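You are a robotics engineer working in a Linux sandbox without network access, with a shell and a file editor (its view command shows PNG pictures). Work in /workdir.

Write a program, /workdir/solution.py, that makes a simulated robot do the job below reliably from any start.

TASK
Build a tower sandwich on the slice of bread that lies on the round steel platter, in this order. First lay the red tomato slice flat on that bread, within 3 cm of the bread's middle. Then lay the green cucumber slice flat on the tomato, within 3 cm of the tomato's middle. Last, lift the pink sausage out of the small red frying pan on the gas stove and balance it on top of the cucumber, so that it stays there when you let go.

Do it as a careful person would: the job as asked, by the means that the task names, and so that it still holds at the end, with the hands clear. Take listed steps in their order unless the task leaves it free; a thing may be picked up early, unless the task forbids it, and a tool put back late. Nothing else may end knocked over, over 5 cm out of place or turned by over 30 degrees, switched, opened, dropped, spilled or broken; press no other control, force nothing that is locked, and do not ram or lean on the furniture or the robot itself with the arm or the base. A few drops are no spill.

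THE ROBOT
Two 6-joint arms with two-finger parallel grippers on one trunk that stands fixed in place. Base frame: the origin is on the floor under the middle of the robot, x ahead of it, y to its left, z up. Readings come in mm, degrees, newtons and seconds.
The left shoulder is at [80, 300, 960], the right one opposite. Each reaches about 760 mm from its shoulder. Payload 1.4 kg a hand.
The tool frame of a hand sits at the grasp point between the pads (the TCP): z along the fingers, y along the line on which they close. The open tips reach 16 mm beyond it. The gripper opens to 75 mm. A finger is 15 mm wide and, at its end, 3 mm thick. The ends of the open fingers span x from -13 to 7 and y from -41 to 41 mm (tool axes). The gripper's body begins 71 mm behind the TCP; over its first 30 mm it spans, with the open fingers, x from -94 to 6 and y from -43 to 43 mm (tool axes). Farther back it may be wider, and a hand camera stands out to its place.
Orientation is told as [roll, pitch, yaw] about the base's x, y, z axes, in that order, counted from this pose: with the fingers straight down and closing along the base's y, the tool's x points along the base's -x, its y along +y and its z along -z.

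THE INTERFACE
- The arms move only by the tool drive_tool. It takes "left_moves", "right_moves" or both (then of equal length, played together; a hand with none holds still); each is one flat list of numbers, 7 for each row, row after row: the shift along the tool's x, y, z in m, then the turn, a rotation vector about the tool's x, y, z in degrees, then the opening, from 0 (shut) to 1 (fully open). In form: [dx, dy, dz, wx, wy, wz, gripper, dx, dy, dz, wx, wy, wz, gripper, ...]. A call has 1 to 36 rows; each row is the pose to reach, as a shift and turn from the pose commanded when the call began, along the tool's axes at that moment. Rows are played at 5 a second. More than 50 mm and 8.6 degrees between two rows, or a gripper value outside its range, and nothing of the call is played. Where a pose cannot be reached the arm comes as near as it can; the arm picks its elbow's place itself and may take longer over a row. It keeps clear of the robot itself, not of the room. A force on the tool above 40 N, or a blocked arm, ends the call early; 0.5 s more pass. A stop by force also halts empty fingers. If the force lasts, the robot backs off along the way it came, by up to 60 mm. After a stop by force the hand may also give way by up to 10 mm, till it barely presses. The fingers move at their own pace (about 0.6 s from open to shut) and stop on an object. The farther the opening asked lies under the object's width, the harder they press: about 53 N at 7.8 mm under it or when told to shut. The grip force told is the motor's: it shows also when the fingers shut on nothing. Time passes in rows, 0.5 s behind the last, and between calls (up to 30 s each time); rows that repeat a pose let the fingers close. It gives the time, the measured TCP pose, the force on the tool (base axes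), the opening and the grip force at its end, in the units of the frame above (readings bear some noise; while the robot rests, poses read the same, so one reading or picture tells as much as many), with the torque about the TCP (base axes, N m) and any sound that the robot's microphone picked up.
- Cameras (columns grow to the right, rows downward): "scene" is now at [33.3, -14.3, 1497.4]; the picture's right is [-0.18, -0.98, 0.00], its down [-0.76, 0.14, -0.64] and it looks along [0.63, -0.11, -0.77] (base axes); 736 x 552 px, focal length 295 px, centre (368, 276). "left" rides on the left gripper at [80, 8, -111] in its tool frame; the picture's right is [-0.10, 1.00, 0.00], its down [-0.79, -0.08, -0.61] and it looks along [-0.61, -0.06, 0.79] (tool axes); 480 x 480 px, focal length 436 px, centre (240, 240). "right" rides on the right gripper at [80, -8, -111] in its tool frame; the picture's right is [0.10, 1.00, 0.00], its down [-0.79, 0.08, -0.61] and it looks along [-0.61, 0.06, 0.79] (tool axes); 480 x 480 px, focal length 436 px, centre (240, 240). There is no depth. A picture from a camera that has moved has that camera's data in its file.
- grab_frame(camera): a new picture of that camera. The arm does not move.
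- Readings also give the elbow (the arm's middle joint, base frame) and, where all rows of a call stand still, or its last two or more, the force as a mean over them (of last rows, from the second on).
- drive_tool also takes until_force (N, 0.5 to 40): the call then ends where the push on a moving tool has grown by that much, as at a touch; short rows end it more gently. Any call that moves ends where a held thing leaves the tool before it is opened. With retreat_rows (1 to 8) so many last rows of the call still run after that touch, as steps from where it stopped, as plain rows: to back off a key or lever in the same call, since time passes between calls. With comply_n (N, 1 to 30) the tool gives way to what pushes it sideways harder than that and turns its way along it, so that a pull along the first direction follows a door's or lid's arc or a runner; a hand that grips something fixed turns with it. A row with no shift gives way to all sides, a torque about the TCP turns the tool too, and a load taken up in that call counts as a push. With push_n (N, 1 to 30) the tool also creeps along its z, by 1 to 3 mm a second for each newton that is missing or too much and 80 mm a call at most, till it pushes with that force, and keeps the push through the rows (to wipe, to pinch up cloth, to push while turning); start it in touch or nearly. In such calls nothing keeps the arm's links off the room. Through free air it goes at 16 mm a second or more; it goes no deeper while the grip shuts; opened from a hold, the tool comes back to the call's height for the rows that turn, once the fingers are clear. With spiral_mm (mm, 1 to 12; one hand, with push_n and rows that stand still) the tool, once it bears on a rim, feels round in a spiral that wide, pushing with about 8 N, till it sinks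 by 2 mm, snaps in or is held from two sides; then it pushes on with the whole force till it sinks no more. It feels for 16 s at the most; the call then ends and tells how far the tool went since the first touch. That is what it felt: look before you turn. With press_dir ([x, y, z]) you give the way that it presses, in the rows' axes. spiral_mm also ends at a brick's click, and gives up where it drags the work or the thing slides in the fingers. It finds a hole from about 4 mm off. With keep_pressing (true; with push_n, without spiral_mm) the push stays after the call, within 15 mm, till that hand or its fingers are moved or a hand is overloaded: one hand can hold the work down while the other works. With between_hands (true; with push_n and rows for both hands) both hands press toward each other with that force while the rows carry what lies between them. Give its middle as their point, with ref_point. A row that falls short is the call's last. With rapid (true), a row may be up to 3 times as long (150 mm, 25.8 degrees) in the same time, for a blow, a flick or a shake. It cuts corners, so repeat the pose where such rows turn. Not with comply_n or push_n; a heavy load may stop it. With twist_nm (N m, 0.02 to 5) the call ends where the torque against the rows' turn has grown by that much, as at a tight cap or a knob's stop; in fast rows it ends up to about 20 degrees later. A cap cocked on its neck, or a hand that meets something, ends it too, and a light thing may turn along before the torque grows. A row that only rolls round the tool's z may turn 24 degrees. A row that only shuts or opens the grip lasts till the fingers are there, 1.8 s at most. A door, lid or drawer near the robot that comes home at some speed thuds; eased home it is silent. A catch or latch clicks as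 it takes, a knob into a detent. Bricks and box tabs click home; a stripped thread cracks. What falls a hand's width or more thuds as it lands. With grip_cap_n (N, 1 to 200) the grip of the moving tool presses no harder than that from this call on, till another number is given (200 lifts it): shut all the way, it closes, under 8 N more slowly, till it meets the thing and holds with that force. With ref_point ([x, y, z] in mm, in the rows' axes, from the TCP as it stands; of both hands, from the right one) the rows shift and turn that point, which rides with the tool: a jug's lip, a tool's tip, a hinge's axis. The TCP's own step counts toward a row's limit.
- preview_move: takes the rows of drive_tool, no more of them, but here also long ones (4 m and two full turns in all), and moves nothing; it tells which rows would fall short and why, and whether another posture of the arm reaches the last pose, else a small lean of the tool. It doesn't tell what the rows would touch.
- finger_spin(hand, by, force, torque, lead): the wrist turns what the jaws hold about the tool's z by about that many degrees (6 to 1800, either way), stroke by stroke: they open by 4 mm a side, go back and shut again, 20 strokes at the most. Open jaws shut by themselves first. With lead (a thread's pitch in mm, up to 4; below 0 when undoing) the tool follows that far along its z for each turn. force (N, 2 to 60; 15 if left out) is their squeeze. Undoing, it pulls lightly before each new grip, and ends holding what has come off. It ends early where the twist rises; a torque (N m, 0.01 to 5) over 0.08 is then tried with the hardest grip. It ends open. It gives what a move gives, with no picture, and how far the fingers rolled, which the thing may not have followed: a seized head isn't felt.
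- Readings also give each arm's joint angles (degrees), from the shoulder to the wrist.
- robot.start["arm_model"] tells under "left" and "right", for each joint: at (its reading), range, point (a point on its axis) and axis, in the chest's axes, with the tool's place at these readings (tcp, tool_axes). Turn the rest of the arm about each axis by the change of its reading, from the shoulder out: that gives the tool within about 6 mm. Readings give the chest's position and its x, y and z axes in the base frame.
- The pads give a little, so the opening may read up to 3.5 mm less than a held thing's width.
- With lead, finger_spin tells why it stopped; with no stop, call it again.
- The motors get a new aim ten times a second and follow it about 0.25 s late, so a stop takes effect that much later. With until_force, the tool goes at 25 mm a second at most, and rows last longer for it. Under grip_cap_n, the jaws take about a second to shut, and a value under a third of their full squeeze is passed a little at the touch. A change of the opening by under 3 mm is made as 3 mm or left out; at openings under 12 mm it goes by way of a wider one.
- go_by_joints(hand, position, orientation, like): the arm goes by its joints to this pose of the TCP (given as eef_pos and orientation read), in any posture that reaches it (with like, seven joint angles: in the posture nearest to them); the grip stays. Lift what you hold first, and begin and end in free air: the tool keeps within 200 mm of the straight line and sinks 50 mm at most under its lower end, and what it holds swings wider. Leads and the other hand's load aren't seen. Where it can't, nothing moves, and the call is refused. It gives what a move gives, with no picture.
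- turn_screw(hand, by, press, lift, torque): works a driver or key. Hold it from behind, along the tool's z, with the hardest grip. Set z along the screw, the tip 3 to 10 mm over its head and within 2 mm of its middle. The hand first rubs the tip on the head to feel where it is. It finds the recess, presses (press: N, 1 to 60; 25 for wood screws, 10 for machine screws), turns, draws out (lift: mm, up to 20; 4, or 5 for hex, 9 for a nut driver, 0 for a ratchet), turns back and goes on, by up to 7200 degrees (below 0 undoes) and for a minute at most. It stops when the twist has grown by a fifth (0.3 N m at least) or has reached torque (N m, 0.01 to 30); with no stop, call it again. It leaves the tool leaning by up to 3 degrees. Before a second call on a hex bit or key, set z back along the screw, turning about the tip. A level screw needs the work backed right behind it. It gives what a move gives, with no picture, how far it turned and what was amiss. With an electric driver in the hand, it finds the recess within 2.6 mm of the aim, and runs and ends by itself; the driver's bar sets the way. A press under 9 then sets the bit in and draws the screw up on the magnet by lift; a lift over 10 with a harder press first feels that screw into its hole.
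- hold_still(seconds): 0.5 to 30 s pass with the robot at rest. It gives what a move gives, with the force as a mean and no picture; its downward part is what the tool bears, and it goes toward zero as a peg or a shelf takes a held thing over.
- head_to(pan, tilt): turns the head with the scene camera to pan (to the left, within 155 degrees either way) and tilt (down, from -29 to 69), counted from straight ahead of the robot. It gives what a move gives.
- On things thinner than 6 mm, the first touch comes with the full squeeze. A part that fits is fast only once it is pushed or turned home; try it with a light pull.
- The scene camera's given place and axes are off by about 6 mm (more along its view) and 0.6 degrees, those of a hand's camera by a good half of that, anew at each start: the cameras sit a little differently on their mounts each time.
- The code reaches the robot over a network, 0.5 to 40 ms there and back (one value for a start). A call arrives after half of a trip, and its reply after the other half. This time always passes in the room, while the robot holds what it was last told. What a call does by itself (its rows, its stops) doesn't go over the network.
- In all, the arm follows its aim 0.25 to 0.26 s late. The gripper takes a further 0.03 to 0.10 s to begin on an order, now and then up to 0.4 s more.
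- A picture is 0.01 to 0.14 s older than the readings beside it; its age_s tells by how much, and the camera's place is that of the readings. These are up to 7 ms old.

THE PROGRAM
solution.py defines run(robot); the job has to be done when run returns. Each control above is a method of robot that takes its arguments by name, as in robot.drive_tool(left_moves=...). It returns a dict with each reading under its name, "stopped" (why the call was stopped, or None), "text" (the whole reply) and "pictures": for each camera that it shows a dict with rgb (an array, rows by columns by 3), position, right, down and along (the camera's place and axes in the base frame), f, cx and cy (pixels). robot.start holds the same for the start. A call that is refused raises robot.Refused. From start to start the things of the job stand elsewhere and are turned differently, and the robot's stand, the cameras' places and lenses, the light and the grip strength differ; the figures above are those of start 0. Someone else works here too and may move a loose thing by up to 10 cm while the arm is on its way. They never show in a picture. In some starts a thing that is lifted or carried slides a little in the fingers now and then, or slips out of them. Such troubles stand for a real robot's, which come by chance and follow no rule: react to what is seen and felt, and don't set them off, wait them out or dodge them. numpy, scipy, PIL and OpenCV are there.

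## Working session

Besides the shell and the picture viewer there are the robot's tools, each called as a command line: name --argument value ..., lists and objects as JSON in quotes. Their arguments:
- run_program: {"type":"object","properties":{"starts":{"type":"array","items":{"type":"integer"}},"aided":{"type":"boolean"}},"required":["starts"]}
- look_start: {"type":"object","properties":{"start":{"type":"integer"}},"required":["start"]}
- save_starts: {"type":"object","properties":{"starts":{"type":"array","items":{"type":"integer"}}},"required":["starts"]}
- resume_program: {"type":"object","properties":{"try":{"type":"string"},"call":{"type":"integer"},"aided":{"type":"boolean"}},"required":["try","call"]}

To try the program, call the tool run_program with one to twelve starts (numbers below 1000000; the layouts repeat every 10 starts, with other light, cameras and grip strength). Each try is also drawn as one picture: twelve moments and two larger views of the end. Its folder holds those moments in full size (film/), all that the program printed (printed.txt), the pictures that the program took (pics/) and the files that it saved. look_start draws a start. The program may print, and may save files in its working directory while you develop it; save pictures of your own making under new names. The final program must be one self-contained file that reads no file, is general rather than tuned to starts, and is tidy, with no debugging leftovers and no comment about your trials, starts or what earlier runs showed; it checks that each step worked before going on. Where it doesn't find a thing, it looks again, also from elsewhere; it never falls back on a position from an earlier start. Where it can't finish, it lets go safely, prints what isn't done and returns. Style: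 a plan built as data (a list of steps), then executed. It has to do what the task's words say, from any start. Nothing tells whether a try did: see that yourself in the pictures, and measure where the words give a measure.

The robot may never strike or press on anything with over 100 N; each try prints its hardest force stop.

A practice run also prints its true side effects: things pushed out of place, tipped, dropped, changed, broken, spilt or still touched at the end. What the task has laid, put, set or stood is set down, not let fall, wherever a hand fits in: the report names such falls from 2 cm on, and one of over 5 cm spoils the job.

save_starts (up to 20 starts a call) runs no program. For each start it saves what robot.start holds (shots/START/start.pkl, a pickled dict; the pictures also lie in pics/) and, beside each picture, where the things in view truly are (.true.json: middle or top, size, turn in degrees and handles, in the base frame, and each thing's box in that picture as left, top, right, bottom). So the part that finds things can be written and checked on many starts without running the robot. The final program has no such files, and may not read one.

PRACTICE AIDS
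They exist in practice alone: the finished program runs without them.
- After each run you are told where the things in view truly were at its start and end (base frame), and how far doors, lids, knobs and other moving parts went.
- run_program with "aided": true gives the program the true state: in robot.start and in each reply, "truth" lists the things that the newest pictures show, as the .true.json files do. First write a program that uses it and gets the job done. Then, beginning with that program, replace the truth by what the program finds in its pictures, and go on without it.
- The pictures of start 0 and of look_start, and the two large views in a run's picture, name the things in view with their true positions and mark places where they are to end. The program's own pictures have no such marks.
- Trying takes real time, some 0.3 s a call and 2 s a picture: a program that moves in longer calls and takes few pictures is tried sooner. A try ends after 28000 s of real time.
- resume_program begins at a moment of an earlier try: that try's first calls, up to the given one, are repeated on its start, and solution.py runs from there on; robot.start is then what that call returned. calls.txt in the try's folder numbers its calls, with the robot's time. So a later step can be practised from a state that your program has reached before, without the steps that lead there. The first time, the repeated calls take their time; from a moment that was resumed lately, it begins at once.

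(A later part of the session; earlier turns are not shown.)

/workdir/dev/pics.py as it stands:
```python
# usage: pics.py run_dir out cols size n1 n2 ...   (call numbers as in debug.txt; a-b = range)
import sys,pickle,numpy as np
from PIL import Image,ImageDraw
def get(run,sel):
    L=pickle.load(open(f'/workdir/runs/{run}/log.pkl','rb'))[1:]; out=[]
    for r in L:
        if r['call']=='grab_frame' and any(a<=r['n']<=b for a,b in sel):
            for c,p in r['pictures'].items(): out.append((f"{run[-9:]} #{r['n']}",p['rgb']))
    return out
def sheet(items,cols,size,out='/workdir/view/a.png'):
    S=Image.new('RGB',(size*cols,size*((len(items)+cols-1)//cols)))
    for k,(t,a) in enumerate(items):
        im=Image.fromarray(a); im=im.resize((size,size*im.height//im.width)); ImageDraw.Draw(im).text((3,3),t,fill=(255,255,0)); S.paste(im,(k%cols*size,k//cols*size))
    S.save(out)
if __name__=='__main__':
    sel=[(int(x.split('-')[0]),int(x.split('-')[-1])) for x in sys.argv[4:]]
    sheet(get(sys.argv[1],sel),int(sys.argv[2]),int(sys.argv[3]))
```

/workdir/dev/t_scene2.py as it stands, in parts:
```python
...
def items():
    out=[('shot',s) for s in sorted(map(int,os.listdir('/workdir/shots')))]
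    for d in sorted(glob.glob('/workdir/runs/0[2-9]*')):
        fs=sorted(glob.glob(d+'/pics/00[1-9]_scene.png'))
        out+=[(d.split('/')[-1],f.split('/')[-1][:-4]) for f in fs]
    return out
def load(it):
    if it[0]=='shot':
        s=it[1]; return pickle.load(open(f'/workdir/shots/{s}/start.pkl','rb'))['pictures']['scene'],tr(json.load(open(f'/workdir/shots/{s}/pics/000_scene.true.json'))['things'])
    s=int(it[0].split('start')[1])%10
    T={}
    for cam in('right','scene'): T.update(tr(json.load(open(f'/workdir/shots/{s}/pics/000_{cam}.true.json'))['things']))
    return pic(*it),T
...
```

run_program --starts '[400,401,404,405,414,415,407,409]' --aided true

```text
start 400: the program ran to its end; ended at 222 s after 158 calls; force stops 0; side effects: none; picture: runs/034_start400/film.png
truly, at the start (base frame, mm): slice of tomato middle [410.0, -439.0, 804.0], turned 165.0 degrees; slice of bread middle [468.0, -27.0, 824.0]; slice of cucumber middle [420.0, -220.0, 817.0], turned 180.0 degrees; sausage middle [738.0, -348.0, 903.0]; jug lid middle [452.0, -680.0, 980.0], turned 180.0 degrees; steel platter middle [468.0, -25.0, 825.0], turned 180.0 degrees; drink jug middle [452.0, -680.0, 883.0], turned 180.0 degrees; chopping board middle [463.0, -88.0, 807.0], turned 180.0 degrees; drip tray middle [629.0, 46.0, 915.0], turned 180.0 degrees; left press dial middle [611.0, 150.0, 864.0], turned to 0.0 degrees (shut 0.0, open 240.0); right press dial middle [611.0, -115.0, 864.0], turned to 0.0 degrees (shut 0.0, open 240.0); stove knob middle [604.0, -575.0, 846.0], turned to 0.0 degrees (shut 0.0, open 150.0); cartridge lever middle [605.0, -507.0, 828.0], slid to 30.0 (shut 0.0, open 30.0); griddle dial middle [553.0, -795.0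, 925.0], turned to 0.0 degrees (shut 0.0, open 240.0)
truly, at the end (base frame, mm): slice of tomato middle [468.0, -23.0, 834.0], turned -136.0 degrees; slice of bread middle [468.0, -27.0, 824.0]; slice of cucumber middle [469.0, -23.0, 841.0], turned 171.0 degrees; sausage middle [472.0, -28.0, 854.0]; jug lid middle [452.0, -680.0, 980.0], turned 180.0 degrees; drink jug middle [452.0, -680.0, 883.0], turned 180.0 degrees
truly, parts that move: left press dial turns from 0 (shut) to 240 (open) degrees: 0 at the start, 0 to 0 on the way, 0 at the end; right press dial turns from 0 (shut) to 240 (open) degrees: 0 at the start, 0 to 0 on the way, 0 at the end; stove knob turns from 0 (shut) to 150 (open) degrees: 0 at the start, 0 to 0 on the way, 0 at the end; cartridge lever slides from 0 (shut) to 30 (open) mm: 30 at the start, 30 to 30 on the way, 30 at the end; griddle dial turns from 0 (shut) to 240 (open) degrees: 0 at the start, 0 to 0 on the way, 0 at the end; left press lid turns from 0 (shut) to 42 (open) degrees: 17.5 at the start, 17.5 to 17.5 on the way, 17.5 at the end; right press lid turns from 0 (shut) to 42 (open) degrees: 20.5 at the start, 20.5 to 20.5 on the way, 20.5 at the end; cartridge cover turns from 0 (shut) to 92 (open) degrees: -0 at the start, -0 to -0 on the way, -0 at the end
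The tomato slice lies on the bread.
The cucumber slice lies on the tomato slice.
The sausage lies on the cucumber slice.

start 401: the program ran to its end; ended at 233 s after 163 calls; force stops 0; side effects: none; picture: runs/034_start401/film.png
truly, at the start (base frame, mm): slice of tomato middle [452.0, -552.0, 804.0], turned 112.0 degrees; slice of bread middle [468.0, -27.0, 824.0]; slice of cucumber middle [420.0, -220.0, 817.0], turned 180.0 degrees; sausage middle [738.0, -348.0, 903.0]; steel platter middle [468.0, -25.0, 825.0], turned 180.0 degrees; jug lid middle [452.0, -680.0, 980.0], turned 180.0 degrees; chopping board middle [463.0, -88.0, 807.0], turned 180.0 degrees; drink jug middle [452.0, -680.0, 883.0], turned 180.0 degrees; drip tray middle [629.0, 46.0, 915.0], turned 180.0 degrees; right press dial middle [611.0, -115.0, 864.0], turned to 0.0 degrees (shut 0.0, open 240.0); stove knob middle [604.0, -575.0, 846.0], turned to 0.0 degrees (shut 0.0, open 150.0); cartridge lever middle [605.0, -507.0, 828.0], slid to 30.0 (shut 0.0, open 30.0); griddle dial middle [553.0, -795.0, 925.0], turned to 0.0 degrees (shut 0.0, open 240.0)
truly, at the end (base frame, mm): slice of tomato middle [472.0, -25.0, 834.0], turned -136.0 degrees; slice of bread middle [468.0, -27.0, 824.0]; slice of cucumber middle [472.0, -27.0, 841.0], turned 175.0 degrees; sausage middle [473.0, -20.0, 855.0]; jug lid middle [452.0, -680.0, 980.0], turned 180.0 degrees; drink jug middle [452.0, -680.0, 883.0], turned 180.0 degrees
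truly, parts that move: right press dial turns from 0 (shut) to 240 (open) degrees: 0 at the start, 0 to 0 on the way, 0 at the end; stove knob turns from 0 (shut) to 150 (open) degrees: 0 at the start, 0 to 0 on the way, 0 at the end; cartridge lever slides from 0 (shut) to 30 (open) mm: 30 at the start, 30 to 30 on the way, 30 at the end; griddle dial turns from 0 (shut) to 240 (open) degrees: 0 at the start, 0 to 0 on the way, 0 at the end; left press dial turns from 0 (shut) to 240 (open) degrees: 0 at the start, 0 to 0 on the way, 0 at the end; left press lid turns from 0 (shut) to 42 (open) degrees: 17.5 at the start, 17.5 to 17.5 on the way, 17.5 at the end; cartridge cover turns from 0 (shut) to 92 (open) degrees: -0 at the start, -0 to -0 on the way, -0 at the end; right press lid turns from 0 (shut) to 42 (open) degrees: 20.5 at the start, 20.5 to 20.5 on the way, 20.5 at the end
The tomato slice lies on the bread.
The cucumber slice lies on the tomato slice.
The sausage lies on the cucumber slice.

start 404: the program ran to its end; ended at 222 s after 155 calls; force stops 0; side effects: none; picture: runs/034_start404/film.png
truly, at the start (base frame, mm): slice of tomato middle [491.0, -456.0, 804.0], turned -46.0 degrees; slice of bread middle [468.0, 23.0, 824.0]; slice of cucumber middle [420.0, -170.0, 817.0], turned 180.0 degrees; sausage middle [738.0, -298.0, 903.0]; jug lid middle [452.0, -630.0, 980.0], turned 180.0 degrees; steel platter middle [468.0, 25.0, 825.0], turned 180.0 degrees; drink jug middle [452.0, -630.0, 883.0], turned 180.0 degrees; chopping board middle [463.0, -38.0, 807.0], turned 180.0 degrees; drip tray middle [629.0, 96.0, 915.0], turned 180.0 degrees; right press dial middle [611.0, -65.0, 864.0], turned to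 0.0 degrees (shut 0.0, open 240.0); stove knob middle [604.0, -525.0, 846.0], turned to 0.0 degrees (shut 0.0, open 150.0); griddle dial middle [553.0, -745.0, 925.0], turned to 0.0 degrees (shut 0.0, open 240.0); cartridge lever middle [605.0, -457.0, 828.0], slid to 30.0 (shut 0.0, open 30.0); milk pan middle [585.0, -710.0, 1077.0], turned -176.0 degrees
truly, at the end (base frame, mm): slice of tomato middle [468.0, 25.0, 834.0], turned 11.0 degrees; slice of bread middle [469.0, 23.0, 824.0]; slice of cucumber middle [462.0, 22.0, 841.0], turned 173.0 degrees; sausage middle [460.0, 26.0, 855.0]; jug lid middle [452.0, -630.0, 980.0], turned 180.0 degrees; drink jug middle [452.0, -630.0, 883.0], turned 180.0 degrees
truly, parts that move: right press dial turns from 0 (shut) to 240 (open) degrees: 0 at the start, 0 to 0 on the way, 0 at the end; stove knob turns from 0 (shut) to 150 (open) degrees: 0 at the start, 0 to 0 on the way, 0 at the end; griddle dial turns from 0 (shut) to 240 (open) degrees: 0 at the start, 0 to 0 on the way, 0 at the end; cartridge lever slides from 0 (shut) to 30 (open) mm: 30 at the start, 30 to 30 on the way, 30 at the end; left press dial turns from 0 (shut) to 240 (open) degrees: 0 at the start, 0 to 0 on the way, 0 at the end; left press lid turns from 0 (shut) to 42 (open) degrees: 17.5 at the start, 17.5 to 17.5 on the way, 17.5 at the end; cartridge cover turns from 0 (shut) to 92 (open) degrees: -0 at the start, -0 to -0 on the way, -0 at the end; right press lid turns from 0 (shut) to 42 (open) degrees: 20.5 at the start, 20.5 to 20.5 on the way, 20.5 at the end
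The tomato slice lies on the bread.
The cucumber slice lies on the tomato slice.
The sausage lies on the cucumber slice.

start 405: the program ran to its end; ended at 216 s after 152 calls; force stops 0; side effects: none; picture: runs/034_start405/film.png
truly, at the start (base frame, mm): slice of tomato middle [412.0, -505.0, 804.0], turned -79.0 degrees; slice of bread middle [468.0, -27.0, 824.0]; slice of cucumber middle [420.0, -220.0, 817.0], turned 180.0 degrees; sausage middle [738.0, -348.0, 903.0]; steel platter middle [468.0, -25.0, 825.0], turned 180.0 degrees; chopping board middle [463.0, -88.0, 807.0], turned 180.0 degrees; drip tray middle [629.0, 46.0, 915.0], turned 180.0 degrees; right press dial middle [611.0, -115.0, 864.0], turned to 0.0 degrees (shut 0.0, open 240.0); left press dial middle [611.0, 150.0, 864.0], turned to 0.0 degrees (shut 0.0, open 240.0); red frying pan middle [651.0, -320.0, 920.0], turned 174.0 degrees; drink jug middle [452.0, -680.0, 883.0], turned 180.0 degrees
truly, at the end (base frame, mm): slice of tomato middle [470.0, -26.0, 834.0], turned -23.0 degrees; slice of bread middle [462.0, -19.0, 824.0]; slice of cucumber middle [475.0, -22.0, 841.0], turned 154.0 degrees; sausage middle [468.0, -22.0, 855.0]; jug lid middle [452.0, -680.0, 980.0], turned 180.0 degrees; drink jug middle [452.0, -680.0, 883.0], turned 180.0 degrees
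truly, parts that move: right press dial turns from 0 (shut) to 240 (open) degrees: 0 at the start, 0 to 0 on the way, 0 at the end; left press dial turns from 0 (shut) to 240 (open) degrees: 0 at the start, 0 to 0 on the way, 0 at the end; left press lid turns from 0 (shut) to 42 (open) degrees: 17.5 at the start, 17.5 to 17.5 on the way, 17.5 at the end; cartridge lever slides from 0 (shut) to 30 (open) mm: 30 at the start, 30 to 30 on the way, 30 at the end; stove knob turns from 0 (shut) to 150 (open) degrees: 0 at the start, 0 to 0 on the way, 0 at the end; right press lid turns from 0 (shut) to 42 (open) degrees: 20.5 at the start, 20.5 to 20.5 on the way, 20.5 at the end; cartridge cover turns from 0 (shut) to 92 (open) degrees: -0 at the start, -0 to -0 on the way, -0 at the end
The tomato slice lies on the bread.
The cucumber slice lies on the tomato slice.
The sausage lies on the cucumber slice.

start 414: the program ran to its end; ended at 218 s after 150 calls; force stops 0; side effects: none; picture: runs/034_start414/film.png
truly, at the start (base frame, mm): slice of tomato middle [491.0, -456.0, 804.0], turned -46.0 degrees; slice of bread middle [468.0, 23.0, 824.0]; slice of cucumber middle [420.0, -170.0, 817.0], turned 180.0 degrees; steel platter middle [468.0, 25.0, 825.0], turned 180.0 degrees; chopping board middle [463.0, -38.0, 807.0], turned 180.0 degrees; right press dial middle [611.0, -65.0, 864.0], turned to 0.0 degrees (shut 0.0, open 240.0); drip tray middle [629.0, 96.0, 915.0], turned 180.0 degrees; red frying pan middle [651.0, -270.0, 920.0], turned 174.0 degrees
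truly, at the end (base frame, mm): slice of tomato middle [467.0, 25.0, 834.0], turned 13.0 degrees; slice of bread middle [468.0, 23.0, 824.0]; slice of cucumber middle [467.0, 26.0, 841.0], turned 177.0 degrees; sausage middle [458.0, 24.0, 854.0]; jug lid middle [452.0, -630.0, 980.0], turned 180.0 degrees; drink jug middle [452.0, -630.0, 883.0], turned 180.0 degrees
truly, parts that move: right press dial turns from 0 (shut) to 240 (open) degrees: 0 at the start, 0 to 0 on the way, 0 at the end; left press dial turns from 0 (shut) to 240 (open) degrees: 0 at the start, 0 to 0 on the way, 0 at the end; left press lid turns from 0 (shut) to 42 (open) degrees: 17.5 at the start, 17.5 to 17.5 on the way, 17.5 at the end; cartridge lever slides from 0 (shut) to 30 (open) mm: 30 at the start, 30 to 30 on the way, 30 at the end; stove knob turns from 0 (shut) to 150 (open) degrees: 0 at the start, 0 to 0 on the way, 0 at the end; cartridge cover turns from 0 (shut) to 92 (open) degrees: -0 at the start, -0 to -0 on the way, -0 at the end; griddle dial turns from 0 (shut) to 240 (open) degrees: 0 at the start, 0 to 0 on the way, 0 at the end; right press lid turns from 0 (shut) to 42 (open) degrees: 20.5 at the start, 20.5 to 20.5 on the way, 20.5 at the end
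The tomato slice lies on the bread.
The cucumber slice lies on the tomato slice.
The sausage lies on the cucumber slice.

start 415: the program ran to its end; ended at 267 s after 181 calls; force stops 0; side effects: none; picture: runs/034_start415/film.png
truly, at the start (base frame, mm): slice of tomato middle [412.0, -505.0, 804.0], turned -79.0 degrees; slice of bread middle [468.0, -27.0, 824.0]; slice of cucumber middle [420.0, -220.0, 817.0], turned 180.0 degrees; chopping board middle [463.0, -88.0, 807.0], turned 180.0 degrees; steel platter middle [468.0, -25.0, 825.0], turned 180.0 degrees; left press dial middle [611.0, 150.0, 864.0], turned to 0.0 degrees (shut 0.0, open 240.0); right press dial middle [611.0, -115.0, 864.0], turned to 0.0 degrees (shut 0.0, open 240.0); drip tray middle [629.0, 46.0, 915.0], turned 180.0 degrees
truly, at the end (base frame, mm): slice of tomato middle [469.0, -25.0, 834.0], turned -7.0 degrees; slice of bread middle [468.0, -27.0, 824.0]; slice of cucumber middle [470.0, -23.0, 841.0], turned -79.0 degrees; sausage middle [466.0, -24.0, 855.0]; jug lid middle [452.0, -680.0, 980.0], turned 180.0 degrees; drink jug middle [452.0, -680.0, 883.0], turned 180.0 degrees
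truly, parts that move: left press dial turns from 0 (shut) to 240 (open) degrees: 0 at the start, 0 to 0 on the way, 0 at the end; right press dial turns from 0 (shut) to 240 (open) degrees: 0 at the start, 0 to 0 on the way, 0 at the end; left press lid turns from 0 (shut) to 42 (open) degrees: 17.5 at the start, 17.5 to 17.5 on the way, 17.5 at the end; cartridge lever slides from 0 (shut) to 30 (open) mm: 30 at the start, 30 to 30 on the way, 30 at the end; stove knob turns from 0 (shut) to 150 (open) degrees: 0 at the start, 0 to 0 on the way, 0 at the end; right press lid turns from 0 (shut) to 42 (open) degrees: 20.5 at the start, 20.5 to 20.5 on the way, 20.5 at the end; cartridge cover turns from 0 (shut) to 92 (open) degrees: -0 at the start, -0 to -0 on the way, -0 at the end
The tomato slice lies on the bread.
Trouble with the cucumber slice: stopped in row 7 (right hand): the held thing left the tool.
The cucumber slice lies on the tomato slice.
The sausage lies on the cucumber slice.

start 407: the program ran to its end; ended at 234 s after 156 calls; force stops 0; side effects: tomato broken; picture: runs/034_start407/film.png
truly, at the start (base frame, mm): slice of tomato middle [473.0, -439.0, 804.0], turned 19.0 degrees; slice of bread middle [418.0, 23.0, 824.0]; slice of cucumber middle [370.0, -170.0, 817.0], turned 180.0 degrees; sausage middle [688.0, -298.0, 903.0]; jug lid middle [402.0, -630.0, 980.0], turned 180.0 degrees; steel platter middle [418.0, 25.0, 825.0], turned 180.0 degrees; drink jug middle [402.0, -630.0, 883.0], turned 180.0 degrees; chopping board middle [413.0, -38.0, 807.0], turned 180.0 degrees; drip tray middle [579.0, 96.0, 915.0], turned 180.0 degrees; right press dial middle [561.0, -65.0, 864.0], turned to 0.0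 degrees (shut 0.0, open 240.0); stove knob middle [554.0, -525.0, 846.0], turned to 0.0 degrees (shut 0.0, open 150.0); cartridge lever middle [555.0, -457.0, 828.0], slid to 30.0 (shut 0.0, open 30.0); griddle dial middle [503.0, -745.0, 925.0], turned to 0.0 degrees (shut 0.0, open 240.0); milk pan middle [535.0, -710.0, 1077.0], turned -176.0 degrees; steel dish middle [407.0, -805.0, 825.0], turned -160.0 degrees; steel dish middle [408.0, -805.0, 816.0], turned 180.0 degrees
truly, at the end (base frame, mm): slice of tomato middle [419.0, 31.0, 834.0], turned 60.0 degrees; slice of bread middle [418.0, 22.0, 824.0]; slice of cucumber middle [411.0, 24.0, 841.0], turned 178.0 degrees; sausage middle [412.0, 30.0, 855.0]; jug lid middle [402.0, -630.0, 980.0], turned 180.0 degrees; drink jug middle [402.0, -630.0, 883.0], turned 180.0 degrees
truly, parts that move: right press dial turns from 0 (shut) to 240 (open) degrees: 0 at the start, 0 to 0 on the way, 0 at the end; stove knob turns from 0 (shut) to 150 (open) degrees: 0 at the start, 0 to 0 on the way, 0 at the end; cartridge lever slides from 0 (shut) to 30 (open) mm: 30 at the start, 30 to 30 on the way, 30 at the end; griddle dial turns from 0 (shut) to 240 (open) degrees: 0 at the start, 0 to 0 on the way, 0 at the end; left press dial turns from 0 (shut) to 240 (open) degrees: 0 at the start, 0 to 0 on the way, 0 at the end; left press lid turns from 0 (shut) to 42 (open) degrees: 17.5 at the start, 17.5 to 17.5 on the way, 17.5 at the end; cartridge cover turns from 0 (shut) to 92 (open) degrees: -0 at the start, -0 to -0 on the way, -0 at the end; right press lid turns from 0 (shut) to 42 (open) degrees: 20.5 at the start, 20.5 to 20.5 on the way, 20.5 at the end
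The tomato slice lies on the bread.
The cucumber slice lies on the tomato slice.
The sausage lies on the cucumber slice.

start 409: the program ran to its end; ended at 232 s after 165 calls; force stops 0; side effects: none; picture: runs/034_start409/film.png
truly, at the start (base frame, mm): slice of tomato middle [343.0, -414.0, 804.0], turned 128.0 degrees; slice of bread middle [368.0, -27.0, 824.0]; slice of cucumber middle [320.0, -220.0, 817.0], turned 180.0 degrees; sausage middle [638.0, -348.0, 903.0]; steel platter middle [368.0, -25.0, 825.0], turned 180.0 degrees; chopping board middle [363.0, -88.0, 807.0], turned 180.0 degrees; drip tray middle [529.0, 46.0, 915.0], turned 180.0 degrees; left press dial middle [511.0, 150.0, 864.0], turned to 0.0 degrees (shut 0.0, open 240.0); right press dial middle [511.0, -115.0, 864.0], turned to 0.0 degrees (shut 0.0, open 240.0); red frying pan middle [551.0, -320.0, 920.0], turned 174.0 degrees; stove knob middle [504.0, -575.0, 846.0], turned to 0.0 degrees (shut 0.0, open 150.0); gas stove middle [651.0, -429.0, 844.0], turned 180.0 degrees; drink jug middle [352.0, -680.0, 883.0], turned 180.0 degrees
truly, at the end (base frame, mm): slice of tomato middle [366.0, -22.0, 834.0], turned -164.0 degrees; slice of bread middle [367.0, -25.0, 824.0]; slice of cucumber middle [366.0, -22.0, 841.0], turned 148.0 degrees; sausage middle [363.0, -17.0, 855.0]; jug lid middle [352.0, -680.0, 980.0], turned 180.0 degrees; drink jug middle [352.0, -680.0, 883.0], turned 180.0 degrees
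truly, parts that move: left press dial turns from 0 (shut) to 240 (open) degrees: 0 at the start, 0 to 0 on the way, 0 at the end; right press dial turns from 0 (shut) to 240 (open) degrees: 0 at the start, 0 to 0 on the way, 0 at the end; stove knob turns from 0 (shut) to 150 (open) degrees: 0 at the start, 0 to 0 on the way, 0 at the end; right counter drawer slides from 0 (shut) to 380 (open) mm: 0 at the start, 0 to 0 on the way, 0 at the end; cartridge lever slides from 0 (shut) to 30 (open) mm: 30 at the start, 30 to 30 on the way, 30 at the end; cartridge cover turns from 0 (shut) to 92 (open) degrees: -0 at the start, -0 to -0 on the way, -0 at the end; left press lid turns from 0 (shut) to 42 (open) degrees: 17.5 at the start, 17.5 to 17.5 on the way, 17.5 at the end; right press lid turns from 0 (shut) to 42 (open) degrees: 20.5 at the start, 20.5 to 20.5 on the way, 20.5 at the end
The tomato slice lies on the bread.
The cucumber slice lies on the tomato slice.
The sausage lies on the cucumber slice.
```

```bash
cd /workdir/dev; grep -vE 'pic|PATH|VIEW|recognise' ../runs/034_start407/debug.txt | sed -E 's/ +/ /g' | cut -c1-170 | sed -n 4,75p; cat dent.py | head -30
```

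```text
sight tomato slice [ 473.7 -439.5 807.1] y-2 m1.00 err[ 0.7 -0.5 3.1]
GRIP [ 471.6 -439.5 820.5 1.4 18. 0. ]
 #9 t30 at [ 465.8 -439.6 862. 1.2 18.5 -0.2] lag [0.8 0.1 5.5] w 75.0 F [1.0, 0.1, 1.6] 0.2
sight tomato slice [ 473.9 -444.3 804.8] y-8 m0.89 err[ 0.9 -5.3 0.8]
GRIP [ 471.8 -444.4 818.2 0.8 18. 0. ]
 #11 t31 at [ 472.1 -442.5 831.2 1.2 17.8 0. ] lag [1.1 1.9 2.5] w 75.0 F [1.9, -0.6, 2.4] 0.2
 #12 t32 at [ 472.6 -444.2 831.5 1.1 18. -0.1] lag [1.7 1.3 5.8] w 75.0 F [-0.3, 2.1, 1.3] 0.0
 #13 t33 at [ 472.8 -444.7 828.7 1. 18.1 -0.2] lag [2.4 0.9 6. ] w 75.0 F [-0.1, 0.8, 1.7] 0.1
 #14 t34 at [ 472.3 -445.1 825.9 1. 18.1 -0.2] lag [2.5 0.3 6.2] w 75.0 F [1.0, 0.2, 2.2] 0.0
 #15 t34 at [ 471.6 -444.6 823.2 1. 18.1 -0.2] lag [2. 0.4 6.5] w 75.0 F [0.2, 0.3, 2.1] 0.0
 #16 t35 at [ 471.1 -444.8 819.6 1. 18. -0.2] lag [1.5 0.1 5.9] w 75.0 F [-2.5, 1.4, 1.6] 0.0
 #17 t36 at [ 471.1 -444.8 819.4 1. 18. -0.2] lag [1.3 0. 8.7] w 75.0 F [-2.8, 1.3, 3.5] 0.0
 #18 t36 at [ 471.1 -444.9 819.3 1. 18. -0.2] lag [ 1.2 -0.2 11.6] w 75.0 F [-1.7, 0.7, 4.5] 0.3
 #19 t37 at [ 471.3 -444.6 819.1 1. 18. -0.2] lag [ 1.2 0. 14.4] w 75.0 F [-1.6, 2.1, 5.2] 0.1
 #20 t38 at [ 471.1 -445. 818.8 1. 18. -0.2] lag [ 0.9 -0.5 17.1] w 75.0 F [-2.4, 1.6, 7.8] 0.1
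 #21 t39 at [ 471.4 -444.6 820. 1.1 18.1 -0.2] lag [ 1.2 -0. 6.7] w 75.0 F [0.4, 0.0, 2.1] 0.0
DOWN [ 471.4 -444.6 820. 1.1 18.1 -0.2] off [-0.4 -0.2 1.8] press 1.0 tip 802.5 {'tom': [473.0, -439.0, 804.0]}
 #22 t40 at [ 471.3 -444.7 819.8 1. 18. -0.2] lag [ 1.1 -0.1 6.5] w 75.0 F [-0.8, 0.8, 2.6] 0.1
 #23 t41 at [ 471.7 -445. 819.7 1.1 18.1 -0.3] lag [ 1.5 -0.4 6.4] w 59.8 F [-0.3, 0.7, 2.1] 0.0
 #24 t42 at [ 471.8 -444.7 819.4 1. 18.1 -0.3] lag [ 1.6 -0.1 6.1] w 57.0 F [0.7, 0.4, 2.6] 0.3
#25 !! stopped in row 2 (right hand): the held thing left the tool; the commanded pose is now the measured one []
drive TROUBLE stopped in row 2 (right hand): the held thing left the tool
 #26 t44 at [ 471.8 -445.7 819.1 0.9 18.1 -0.2] lag [ 1.6 -1.1 5.8] w 53.1 F [-0.4, 1.0, 3.6] 1.1
 #27 t46 at [ 471.9 -445.7 819.1 1. 18.1 -0.1] lag [ 1.7 -1.1 5.8] w 51.1 F [-1.4, 1.7, 1.8] 1.7
PINCH tom True 51.1 1.7 moved [ 0. -2. 0.]
 #28 t48 at [ 461.3 -442.9 848.1 0.8 16.6 0.5] lag [-2.4 1.9 -7.2] w 51.1 F [1.8, 0.4, -2.2] 0.9
 #29 t55 at [420. 20.4 884. 42. 18.2 0. ] lag [ 0.7 -1.2 2.6] w 51.1 F [-4.5, -4.4, -1.2] 1.4
GAUGE tom side gap30 m0.4/0.9 this [10. 28. 0.7] all [ 6.5 17.9 -5.2]
GAUGE tom above gap30 m0.7/0.9 this [ 6. -0.4 -6.2] all [ 4.6 3.6 -9.9]
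 #32 t57 at [417.6 33.2 875.8 42. 18. 0.1] lag [ 1.3 -2.2 3.8] w 51.1 F [-7.6, -7.7, -1.5] 1.4
 #33 t58 at [417.7 34.9 875.8 42. 18.3 0.1] lag [ 1.8 -1. 6.8] w 51.1 F [-1.9, -1.4, 0.6] 1.1
 #34 t59 at [418.6 35.5 872.6 41.7 18.6 0. ] lag [3.1 0. 6.6] w 51.1 F [-0.2, -1.3, 1.3] 0.8
 #35 t59 at [416.1 33.9 866.2 41.7 18. 0.1] lag [ 1.6 -0.8 3.2] w 51.1 F [1.3, -0.4, 0.3] 1.3
 #36 t60 at [417. 34.6 865.5 41.7 18.3 0.1] lag [ 1.9 -0.2 5.5] w 51.1 F [2.0, 0.3, 1.8] 0.9
 #37 t61 at [415.3 33.9 861.1 41.7 18.1 0.1] lag [ 0.2 -0.6 4.1] w 51.1 F [1.5, -0.6, 0.6] 1.0
 #38 t62 at [416. 34.3 860.2 41.7 18.3 0.1] lag [-0.1 -0.4 5.7] w 51.1 F [0.0, 0.5, 1.9] 1.5
 #39 t62 at [417.1 34.5 859.8 41.7 18.5 0.1] lag [ 0.4 -0.1 6.9] w 51.1 F [0.3, -0.5, 0.7] 1.1
 #40 t63 at [416.8 35. 857.6 41.7 18.4 0.1] lag [0.2 0.6 6.2] w 51.1 F [-5.0, -3.9, 0.6] 1.3
DOWN [416.8 35. 857.6 41.7 18.4 0.1] off [-0.2 0.9 -1. ] press 0.0 tip 840.2 {'tom': [419.0, 28.0, 839.0], 'bre': [418.0, 23.0, 824.0]}
GAUGE tom side gap5 m0.3/0.9 this [11.3 27.2 -0. ] all [ 5. 2.9 -11.5]
GAUGE tom above gap5 m0.7/0.7 this [ 4.3 3.4 -4.7] all [ 5.5 7. -9.7]
 #43 t64 at [414.7 36.2 858.6 41.9 17.7 -0.3] lag [-0.3 -2.1 1.4] w 51.1 F [-6.0, -6.7, -0.5] 0.9
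DOWN [414.7 36.2 858.6 41.9 17.7 -0.3] off [-0.5 -2.7 0.2] press 0.0 tip 841.1 {'tom': [418.0, 29.0, 840.0], 'bre': [418.0, 23.0, 824.0]}
GAUGE tom side gap6 m0.3/0.9 this [11.6 26.6 0. ] all [ 5.8 6.2 -9.7]
GAUGE tom above gap6 m0.7/1.0 this [ 7.2 0.3 -5.5] all [ 6.6 3.3 -9.5]
 #46 t65 at [417.2 38.5 859.5 41.9 18.3 -0.2] lag [-0.6 -0.6 2.3] w 51.1 F [-4.3, -6.6, -0.2] 0.8
 #47 t66 at [418.7 38.2 858.7 41.7 18.5 -0.2] lag [ 0.8 -0.1 4.5] w 51.1 F [-0.7, 0.1, -0.3] 1.3
 #48 t67 at [418.1 38.1 856.1 41.7 18.5 -0.2] lag [1. 0.5 4.9] w 51.1 F [0.3, 0.5, 1.6] 1.1
 #49 t67 at [418.2 37.5 852.9 41.7 18.6 -0.2] lag [1.5 0.6 4.7] w 51.1 F [-0.2, 0.0, 1.0] 0.6
 #50 t68 at [418.6 38. 851.6 41.7 18.8 -0.2] lag [2.4 1.3 5.2] w 51.1 F [2.0, 2.7, 2.4] 0.9
DOWN [418.6 38. 851.6 41.7 18.8 -0.2] off [1.2 0.9 0.5] press 0.0 tip 834.1 {'tom': [420.0, 32.0, 834.0], 'bre': [418.0, 23.0, 824.0]}
 #51 t74 at [418.1 37.5 850.5 41.8 18.7 -0.1] lag [1.9 0.8 4.1] w 62.1 F [1.2, -0.1, 1.3] 0.1
 #52 t80 at [418.1 37.4 850.2 41.7 18.6 0. ] lag [1.9 0.7 3.8] w 74.1 F [0.6, -0.3, 0.2] 0.0
 #53 t82 at [410.4 30.7 879.4 41.9 17.2 -0.1] lag [-0.7 -1.6 -9. ] w 74.1 F [4.4, 3.5, -1.1] 0.1
 #54 t83 at [410.3 30.9 879.3 41.9 17.2 -0.1] lag [-0.8 -1.4 -9.1] w 74.1 F [0.2, 1.1, -0.5] 0.0
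 #55 t86 at [371.1 -7.2 915.5 41.7 19.8 0.1] lag [-1. -1.1 -0. ] w 74.1 F [-2.3, -1.3, -0.3] 0.1
sight bread [414.2 44.4 816.9] y34 m0.50 err[-3.8 22.4 -7.1]
sight tomato slice [425.9 49.3 830. ] y-2 m1.00 err[ 6.9 18.3 -5. ]
OFFSET tom 22 true 9 dz 11 m 1.0 0.5
INSPECT tomato slice True {'tom': [419.0, 31.0, 835.0], 'bre': [418.0, 22.0, 824.0]}
 #57 t90 at [ 265.7 -182.8 1019.3 29.8 -0.1 0. ] lag [ 2.2 -0.2 -0.7] w 74.1 F [2.0, 0.9, 2.2] 0.1
 #58 t94 at [ 67.9 -534.9 1018.9 -87.7 -0.1 -0.3] lag [-0.3 0.1 -1.1] w 74.1 F [-0.2, -1.7, 1.0] 0.0
 #61 t97 at [ 68.2 -534.9 1018.8 -87.9 -0.1 -0.3] lag [ 0. 0.1 -1.2] w 68.1 F [-0.6, -1.5, 0.9] 0.0
 #62 t103 at [ 319.7 -191.6 932.8 22.5 10.4 0.3] lag [1.7 0.8 2.6] w 68.1 F [-0.5, -0.4, 1.9] 0.0
sight cucumber slice [ 371.3 -162.8 818.4] y-2 m1.00 err[1.3 7.2 1.4]
GRIP [ 370.1 -164. 832.7 43.8 15. 0. ]
 #64 t106 at [ 364.8 -170.2 869. 43.3 15. 0. ] lag [-1.5 -2.6 2.3] w 68.1 F [-3.0, -1.2, 1.1] 0.1
sight cucumber slice [ 371.7 -164.7 818. ] y-13 m1.00 err[1.7 5.3 1. ]
GRIP [ 370.5 -165.9 832.3 43.5 15. 0. ]
 #66 t107 at [ 374.3 -165.3 850.5 43.4 15.4 -0.2] lag [ 2.4 -1.9 4.5] w 68.1 F [0.4, -0.7, 3.5] 0.1
 #67 t108 at [ 372.1 -165.8 847.3 43.5 15.2 -0.1] lag [ 2.5 -2.1 4.3] w 68.1 F [1.1, -1.3, 1.9] 0.0
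 #68 t109 at [ 370.8 -164.9 843.8 43.7 15.4 -0.1] lag [ 2.2 -1.1 3.8] w 68.1 F [-2.4, -0.5, 3.0] 0.1
# dent.py KIND RUN_startN... : the thing as seen at the first inspection after its release
import sys,pickle,re
from PIL import Image,ImageDraw
exec(''.join(open(f).read() for f in ('p1_things.py','p2_vision.py')))
T=[]
for run in sys.argv[2:]:
    L={r['n']:r for r in pickle.load(open(f'/workdir/runs/{run}/log.pkl','rb'))[1:]}; n=None
    for l in open(f'/workdir/runs/{run}/debug.txt'):
        m=re.match(r'#(\d+) pic right',l)
        if m: n=int(m[1])
        if l.startswith('INSPECT '+sys.argv[1]): break
    p=L[n]['pictures']['right']; t=[t for t in L[n]['truth'] if sys.argv[1] in t['name']][0]; b=t.get('box'); 
    u,v=View(p).project(np.array(t['centre'])); im=Image.fromarray(p['rgb']).crop((int(u)-90,int(v)-90,int(u)+90,int(v)+90)).resize((270,270),Image.LANCZOS); ImageDraw.Draw(im).text((2,2),run,fill=(0,0,255)); T.append(np.array(im)); print(run,t.get('size'))
Image.fromarray(np.hstack(T)).save('/workdir/view/a.png')
```

```bash
cd /workdir/dev; grep -vE 'pic|PATH|VIEW|recognise' ../runs/034_start407/debug.txt | sed -E 's/ +/ /g' | cut -c1-150 | awk '/PINCH cuc/,/INSPECT cuc/; /PINCH sau/,0'
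```

```text
PINCH cuc True 39.1 7.2 moved [ 1. -1. 0.]
 #83 t123 at [ 361.6 -170.6 862. 43.8 14.1 0.2] lag [-3.1 -1.9 -6.2] w 39.1 F [-1.8, -0.5, -2.9] 6.9
 #84 t127 at [423. 48.1 893.3 38.2 16.3 -0.3] lag [-0. 0.3 3.7] w 39.1 F [-5.2, -4.9, -1.2] 6.9
GAUGE cuc side gap32 m0.4/0.9 this [-4. -6.1 -1.9] all [-3.1 -3.8 -1.1]
GAUGE cuc above gap32 m0.8/1.0 this [ 7.2 -0.9 -9.7] all [-1.2 -1. 0.2]
OFFSET tom 8 true 9 dz 11 m 1.0 0.9
 #88 t129 at [413.8 37.1 878.6 37.6 13.3 -0.8] lag [ -2.8 0.7 -10.1] w 39.1 F [10.4, 9.7, 0.2] 6.4
 #89 t129 at [415.3 36.7 879.4 37.4 13.7 -0.7] lag [-3. 0.7 -7.2] w 39.1 F [5.8, 7.2, 0.0] 6.5
 #90 t130 at [415.5 36.5 876.1 37.4 13.6 -0.7] lag [-3.7 0.6 -7.6] w 39.1 F [5.0, 6.4, 0.2] 6.4
DOWN [415.5 36.5 876.1 37.4 13.6 -0.7] off [-1.2 -0.1 -0.4] press 0.0 tip 858.6 {'tom': [419.0, 31.0, 835.0], 'bre': [418.0, 22.0, 824.0], 'cuc': [415
GAUGE cuc side gap15 m0.3/0.9 this [-2. -3. -2.8] all [-0.4 1.6 -1. ]
GAUGE cuc above gap15 m0.8/0.9 this [ 8. 0.4 -11. ] all [-0.5 0.1 -1.6]
 #93 t131 at [419.2 36.4 877.1 37.4 15.9 -1. ] lag [-3.4 0.6 -6.6] w 39.1 F [6.4, 6.6, 0.5] 6.7
 #94 t132 at [419.9 37.3 876.5 37.3 16.1 -1. ] lag [-2.6 1.6 -4.2] w 39.1 F [3.9, 4.2, 0.2] 6.7
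 #95 t132 at [418.7 36.3 872.5 37.3 15.8 -1. ] lag [-3.3 1.2 -5.2] w 39.1 F [4.2, 4.2, 1.1] 6.4
 #96 t133 at [419.9 36.9 871. 37.3 16.1 -1. ] lag [-2.3 1.8 -3.7] w 39.1 F [3.0, 3.3, 0.4] 7.0
 #97 t134 at [418.7 35.7 866.6 37.3 15.9 -1. ] lag [-3. 1. -5.1] w 39.1 F [4.3, 4.4, 0.6] 6.3
 #98 t135 at [418.5 35.9 865.3 37.3 15.9 -1. ] lag [-3.4 0.9 -4.9] w 39.1 F [3.4, 3.6, -0.3] 6.4
DOWN [418.5 35.9 865.3 37.3 15.9 -1. ] off [-0.5 -0.3 -0.2] press 0.0 tip 847.6 {'tom': [419.0, 31.0, 835.0], 'bre': [418.0, 22.0, 824.0], 'cuc': [419
 #99 t136 at [418.5 35.8 865.3 37.3 15.9 -1. ] lag [-3.4 0.8 -4.9] w 46.0 F [-1.3, 0.8, -1.8] 0.1
 #100 t138 at [420. 36.2 864.5 37.2 16.3 -0.9] lag [-1.9 1.2 -5.7] w 58.0 F [3.3, 5.0, 0.9] 0.0
 #101 t139 at [414.3 32.6 901.4 37.5 15.9 -1. ] lag [-2.4 0.6 -8.8] w 58.0 F [-6.0, -6.4, -3.0] 0.0
 #102 t140 at [414.7 32.4 903.4 37.4 16. -1. ] lag [-2. 0.4 -6.8] w 75.0 F [-0.6, -1.0, -1.0] 0.0
 #103 t144 at [347.9 -7.4 927.1 37.9 20.7 0.1] lag [ 0.5 -0.4 3. ] w 75.0 F [-2.6, -4.0, -1.1] 0.1
sight bread [416.8 38. 828.6] y181 m1.00 err[-1.2 16. 4.6]
sight tomato slice [425. 50.9 829.6] y8 m0.83 err[ 6. 19.9 -5.4]
OFFSET tom 11 true 9 dz 11 m 0.8 1.0
sight cucumber slice [414.9 42.7 851.5] y-2 m0.69 err[-4.1 12.7 9.5]
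OFFSET cuc 7 true 1 dz 7 m 0.7 0.8
INSPECT cucumber slice True {'tom': [419.0, 31.0, 835.0], 'bre': [418.0, 22.0, 824.0], 'cuc': [419.0, 30.0, 842.0]}
PINCH sau True 14.5 2.2 moved [ 0. -1. 1.]
 #131 t190 at [ 657. -282.7 956.9 -37.3 44.1 7.1] lag [ 1.8 -0.5 -10.2] w 14.5 F [5.6, -0.1, -0.4] 1.5
 #132 t198 at [406.3 25.2 895.4 43.3 45.3 8. ] lag [-0.3 -1.6 -0.2] w 14.5 F [-3.0, -3.3, -0.6] 1.2
GAUGE sau side gap20 m0.6/0.9 this [ -6.9 -12.4 -6. ] all [-5.6 -9.2 -5.1]
GAUGE sau above gap20 m0.7/1.0 this [ 7.9 -0.2 0.7] all [-0.4 0.1 2. ]
OFFSET cuc 4 true 1 dz 7 m 1.0 0.9
 #136 t199 at [409.1 27.7 896.7 44.2 45.6 7.5] lag [-0.7 -1.4 -0.4] w 14.5 F [-4.4, -1.9, -1.4] 2.0
 #137 t200 at [409.3 27.7 896.3 44.2 45.5 7.5] lag [-0.4 -1.5 2.2] w 14.5 F [-2.6, -1.5, 0.7] 1.7
 #138 t200 at [409.5 27.9 894.2 44.2 45.4 7.6] lag [ 0. -1.5 3.1] w 14.5 F [-0.6, -1.0, 1.0] 1.6
 #139 t201 at [409.7 28.6 893.4 44.2 45.6 7.5] lag [ 0.6 -1. 4.6] w 14.5 F [1.2, -0.4, 1.5] 2.0
 #140 t202 at [409.7 28.7 891.7 44.2 45.6 7.5] lag [ 1.1 -0.6 4.4] w 14.5 F [0.3, -1.5, 1.6] 1.2
DOWN [409.7 28.7 891.7 44.2 45.6 7.5] off [ 0.7 0.7 -0.2] press 0.0 tip 874.4 {'tom': [419.0, 31.0, 835.0], 'bre': [418.0, 22.0, 824.0], 'cuc': [419.0
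GAUGE sau side gap18 m0.5/0.9 this [ -5.7 -13.5 -5.9] all [ 0.9 -0.7 2.3]
GAUGE sau above gap18 m0.7/0.9 this [ 6.2 -1. 1.5] all [ 0.7 -0.7 2. ]
 #143 t203 at [407.7 28. 889.7 44.3 45.4 7.7] lag [ 1.8 -1.2 2.4] w 14.5 F [0.9, 0.4, 0.9] 1.4
 #144 t204 at [405.8 28.6 887.3 44.5 45.4 7.7] lag [ 0.7 -1.4 3. ] w 14.5 F [1.6, -0.2, 0.9] 1.2
 #145 t204 at [406.3 29.2 885.6 44.6 45.5 7.7] lag [ 1. -1.3 4.3] w 14.5 F [-0.5, -0.2, 1.6] 1.8
 #146 t205 at [406.7 30.4 883.3 44.6 45.5 7.7] lag [ 1.7 -0.4 5. ] w 14.5 F [0.4, -0.1, 1.3] 1.7
 #147 t206 at [405. 29.7 880.3 44.6 45.4 7.7] lag [ 0.4 -0.7 3.5] w 14.5 F [-1.1, -1.2, 1.9] 0.9
DOWN [405. 29.7 880.3 44.6 45.4 7.7] off [-1.1 0.1 -1.4] press 0.0 tip 863.0 {'tom': [419.0, 31.0, 835.0], 'bre': [418.0, 22.0, 824.0], 'cuc': [419.0,
 #148 t208 at [404.7 30.8 880.3 44.8 45.6 7.6] lag [0.1 0.4 3.5] w 25.3 F [0.5, -1.0, 1.5] 0.0
 #149 t212 at [404.6 30.8 879.8 44.8 45.5 7.7] lag [0. 0.4 3. ] w 37.5 F [-1.4, -1.2, 2.9] 0.1
 #150 t214 at [396.8 14.2 928. 44.5 45.5 8. ] lag [ 1.5 3. -1.8] w 37.5 F [2.6, 2.9, 0.2] 0.0
 #151 t216 at [395.8 13.6 926.8 44.4 45.3 8.1] lag [ 0.5 2.4 -3. ] w 75.0 F [3.2, 2.3, 0.5] 0.1
 #152 t218 at [380.6 2.1 889.3 44.5 30.6 0.6] lag [0.4 0.1 2.4] w 75.0 F [-1.7, -2.8, -0.9] 0.0
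sight bread [417. 32.9 830.9] y182 m0.89 err[-1. 10.9 6.9]
sight tomato slice [429.1 52.9 829.4] y-4 m0.78 err[10.1 21.9 -4.6]
OFFSET tom 13 true 9 dz 10 m 0.8 0.9
sight cucumber slice None
sight sausage [403.4 31.7 864.5] y46 m0.86 err[-8.6 1.7 9.5]
OFFSET sau 10 true 6 dz 14 m 0.9 0.8
INSPECT sausage True {'tom': [419.0, 31.0, 834.0], 'bre': [418.0, 22.0, 824.0], 'cuc': [411.0, 24.0, 841.0], 'sau': [412.0, 30.0, 855.0]}
 #154 t222 at [ 262.4 -181.6 1016.8 30.5 -0.7 0.2] lag [-1.1 1. -3.2] w 75.0 F [-0.2, 0.9, -0.6] 0.1
 #155 t227 at [ 69.5 -535.3 1020.3 -87.5 0.1 -0.4] lag [ 1.3 -0.3 0.3] w 75.0 F [0.0, -1.5, 0.2] 0.0
```

```bash
cd /workdir/dev; cat > tr2.py <<'E'
import sys,pickle,numpy as np
L=pickle.load(open(f'/workdir/runs/{sys.argv[1]}/log.pkl','rb'))
for r in L[1:]:
    if any(int(a.split('-')[0])<=r['n']<=int(a.split('-')[-1]) for a in sys.argv[2:]):
        T=' '.join(f"{t['name'].split()[-1][:3]}{[int(x) for x in t['centre']]}"+''.join(f" {k}{t[k]}" for k in('tilt',) if t.get(k)) for t in r.get('truth') or [] if t['name'].split()[-1] in('tomato','cucumber','sausage','bread') and t['centre'][2]<990 and t['centre'][1]<200)
        print(r['n'],r['call'][:5],r.get('t'),r.get('right_eef_pos'),r.get('right_width'),r.get('right_gripper_force'),T.replace(', ',','))
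E
python3 tr2.py 034_start407 21-28 50-53 146-153 | cut -c1-190; python3 - <<'E'
import pickle
L=pickle.load(open('/workdir/runs/034_start407/log.pkl','rb'))
for r in L[1:]:
    if r['n'] in(25,51): print(r['text'][:900])
for n in (8,30,56,153):
  for r in L[1:]:
    if r['n']==n: print(n,[ {k:v for k,v in t.items() if k in('size','centre','top_z','tilt','state')} for t in r.get('truth') or [] if 'tomato' in t['name']], list(r.get('pictures',{})))
E
python3 pics.py ../runs/034_start407 4 400 10 30 31 41 42 56 86 153
```

```text
21 drive 38.7 [471.4, -444.6, 820.0] 75.0 0.0 tom[473,-439,804] bre[418,23,824] cuc[370,-170,817] sau[688,-298,903] bre[669,163,979]
22 drive 39.5 [471.3, -444.7, 819.8] 75.0 0.1 tom[473,-439,804] bre[418,23,824] cuc[370,-170,817] sau[688,-298,903] bre[669,163,979]
23 drive 40.8 [471.7, -445.0, 819.7] 59.8 0.0 tom[473,-440,804] bre[418,23,824] cuc[370,-170,817] sau[688,-298,903] bre[669,163,979]
24 drive 41.9 [471.8, -444.7, 819.4] 57.0 0.3 tom[473,-441,804] bre[418,23,824] cuc[370,-170,817] sau[688,-298,903] bre[669,163,979]
25 drive 43.3 [472.0, -444.6, 819.7] 53.1 1.7 tom[473,-441,804] bre[418,23,824] cuc[370,-170,817] sau[688,-298,903] bre[669,163,979]
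26 drive 44.4 [471.8, -445.7, 819.1] 53.1 1.1 tom[473,-441,804] bre[418,23,824] cuc[370,-170,817] sau[688,-298,903] bre[669,163,979]
27 drive 45.7 [471.9, -445.7, 819.1] 51.1 1.7 tom[473,-441,804] bre[418,23,824] cuc[370,-170,817] sau[688,-298,903] bre[669,163,979]
28 drive 47.7 [461.3, -442.9, 848.1] 51.1 0.9 tom[462,-438,832] tilt2 bre[418,23,824] cuc[370,-170,817] sau[688,-298,903] bre[669,163,979]
50 drive 68.0 [418.6, 38.0, 851.6] 51.1 0.9 tom[420,32,834] bre[418,23,824] cuc[370,-170,817] sau[688,-298,903] bre[669,163,979] bre[670,163,966]
51 drive 74.3 [418.1, 37.5, 850.5] 62.1 0.1 tom[420,32,835] bre[418,23,824] cuc[370,-170,817] sau[688,-298,903] bre[669,163,979] bre[670,163,966]
52 drive 80.3 [418.1, 37.4, 850.2] 74.1 0.0 tom[420,32,835] bre[419,23,824] cuc[370,-170,817] sau[688,-298,903] bre[669,163,979] bre[670,163,966]
53 drive 82.2 [410.4, 30.7, 879.4] 74.1 0.1 tom[419,31,835] bre[418,22,824] cuc[370,-170,817] sau[688,-298,903] bre[669,163,979] bre[670,163,966]
146 drive 205.0 [406.7, 30.4, 883.3] 14.5 1.7 tom[419,31,835] bre[418,22,824] cuc[419,30,842] sau[417,32,864] bre[669,163,979] bre[670,163,966]
147 drive 205.8 [405.0, 29.7, 880.3] 14.5 0.9 tom[419,31,835] bre[418,22,824] cuc[419,30,842] sau[415,31,861] bre[669,163,979] bre[670,163,966]
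148 drive 207.5 [404.7, 30.8, 880.3] 25.3 0.0 tom[419,31,834] bre[418,22,824] cuc[411,24,841] sau[412,30,855] bre[669,163,979] bre[670,163,966]
149 drive 212.4 [404.6, 30.8, 879.8] 37.5 0.1 tom[419,31,834] bre[418,22,824] cuc[411,24,841] sau[412,30,855] bre[669,163,979] bre[670,163,966]
150 drive 214.5 [396.8, 14.2, 928.0] 37.5 0.0 tom[419,31,834] bre[418,22,824] cuc[411,24,841] sau[412,30,855] bre[669,163,979] bre[670,163,966]
151 drive 215.5 [395.8, 13.6, 926.8] 75.0 0.1 tom[419,31,834] bre[418,22,824] cuc[411,24,841] sau[412,30,855] bre[669,163,979] bre[670,163,966]
152 drive 218.1 [380.6, 2.1, 889.3] 75.0 0.0 tom[419,31,834] bre[418,22,824] cuc[411,24,841] sau[412,30,855] bre[669,163,979] bre[670,163,966]
153 grab_ None None None None tom[419,31,834] bre[418,22,824] cuc[411,24,841] sau[412,30,855] bre[669,163,979] bre[670,163,966]
t: 43.3
left_eef_pos: [361.7, 161.3, 951.8]
left_orientation: [0.4, -40.8, -64.6]
left_ft_force: [0.2, 0.2, -0.1]
left_mean force: [-0.4, 0.34, 1.11]
left_torque: [0.0, 0.0, 0.0]
left_width: 75.0
left_gripper_force: 0.1
left_joint angles: [14.8, -5.6, 0.0, 121.2, 34.9, 60.3, -41.7]
left_elbow: [54.0, 301.0, 1223.1]
right_eef_pos: [472.0, -444.6, 819.7]
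right_orientation: [-0.4, -18.1, 1.2]
right_ft_force: [0.3, 0.4, -0.2]
right_mean force: [-3.66, 1.53, 1.36]
right_torque: [-0.02, 0.02, 0.0]
right_width: 53.1
right_gripper_force: 1.7
right_joint angles: [-19.7, 36.8, 0.0, 92.6, 33.5, 84.0, -19.9]
right_elbow: [227.9, -359.9, 1170.8]
right joints allow a turn about the tool's z of: [140.0, -100.0]
chest position: [0.1, -0.1, 960.0]
chest axes: [[1.0, 0.0, 0.0], [0.0, 1.0, 0.0], [0.0, 0.0, 1.0]]
head pan, tilt: [-18.0, 52.1]
stopped in row 2 (right hand): the held thing left the tool; the 
t: 74.3
left_eef_pos: [361.7, 161.3, 951.7]
left_orientation: [0.3, -40.8, -64.6]
left_ft_force: [0.5, -0.1, -0.9]
left_mean force: [-0.06, 0.04, 0.04]
left_torque: [0.01, -0.01, 0.01]
left_width: 75.0
left_gripper_force: 0.1
left_joint angles: [14.8, -5.6, 0.0, 121.3, 34.9, 60.3, -41.7]
left_elbow: [54.0, 301.0, 1223.1]
right_eef_pos: [418.1, 37.5, 850.5]
right_orientation: [-0.1, -18.7, 41.8]
right_ft_force: [1.2, -0.1, 1.3]
right_mean force: [0.87, 0.9, 1.35]
right_torque: [-0.07, 0.02, -0.06]
right_width: 62.1
right_gripper_force: 0.1
right_joint angles: [43.4, 46.0, 0.0, 69.5, 45.9, 90.6, 1.5]
right_elbow: [212.1, -156.1, 1144.0]
right joints allow a turn about the tool's z of: [120.0, -120.0]
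chest position: [0.1, -0.1, 960.0]
chest axes: [[1.0, 0.0, 0.0], [0.0, 1.0, 0.0], [0.0, 0.0, 1.0]]
head pan, tilt: [-18.0, 52.1]
8 [{'centre': [473.0, -439.0, 804.0], 'size': [58.0, 58.0, 8.0], 'tilt': 0}] ['right']
30 [{'centre': [422.0, 15.0, 865.0], 'size': [58.0, 58.0, 8.0], 'tilt': 1}] ['left']
56 [{'centre': [419.0, 31.0, 835.0], 'size': [58.0, 58.0, 8.0], 'tilt': 0}] ['right']
153 [{'centre': [419.0, 31.0, 834.0], 'size': [58.0, 58.0, 8.0], 'tilt': 0}] ['right']
```

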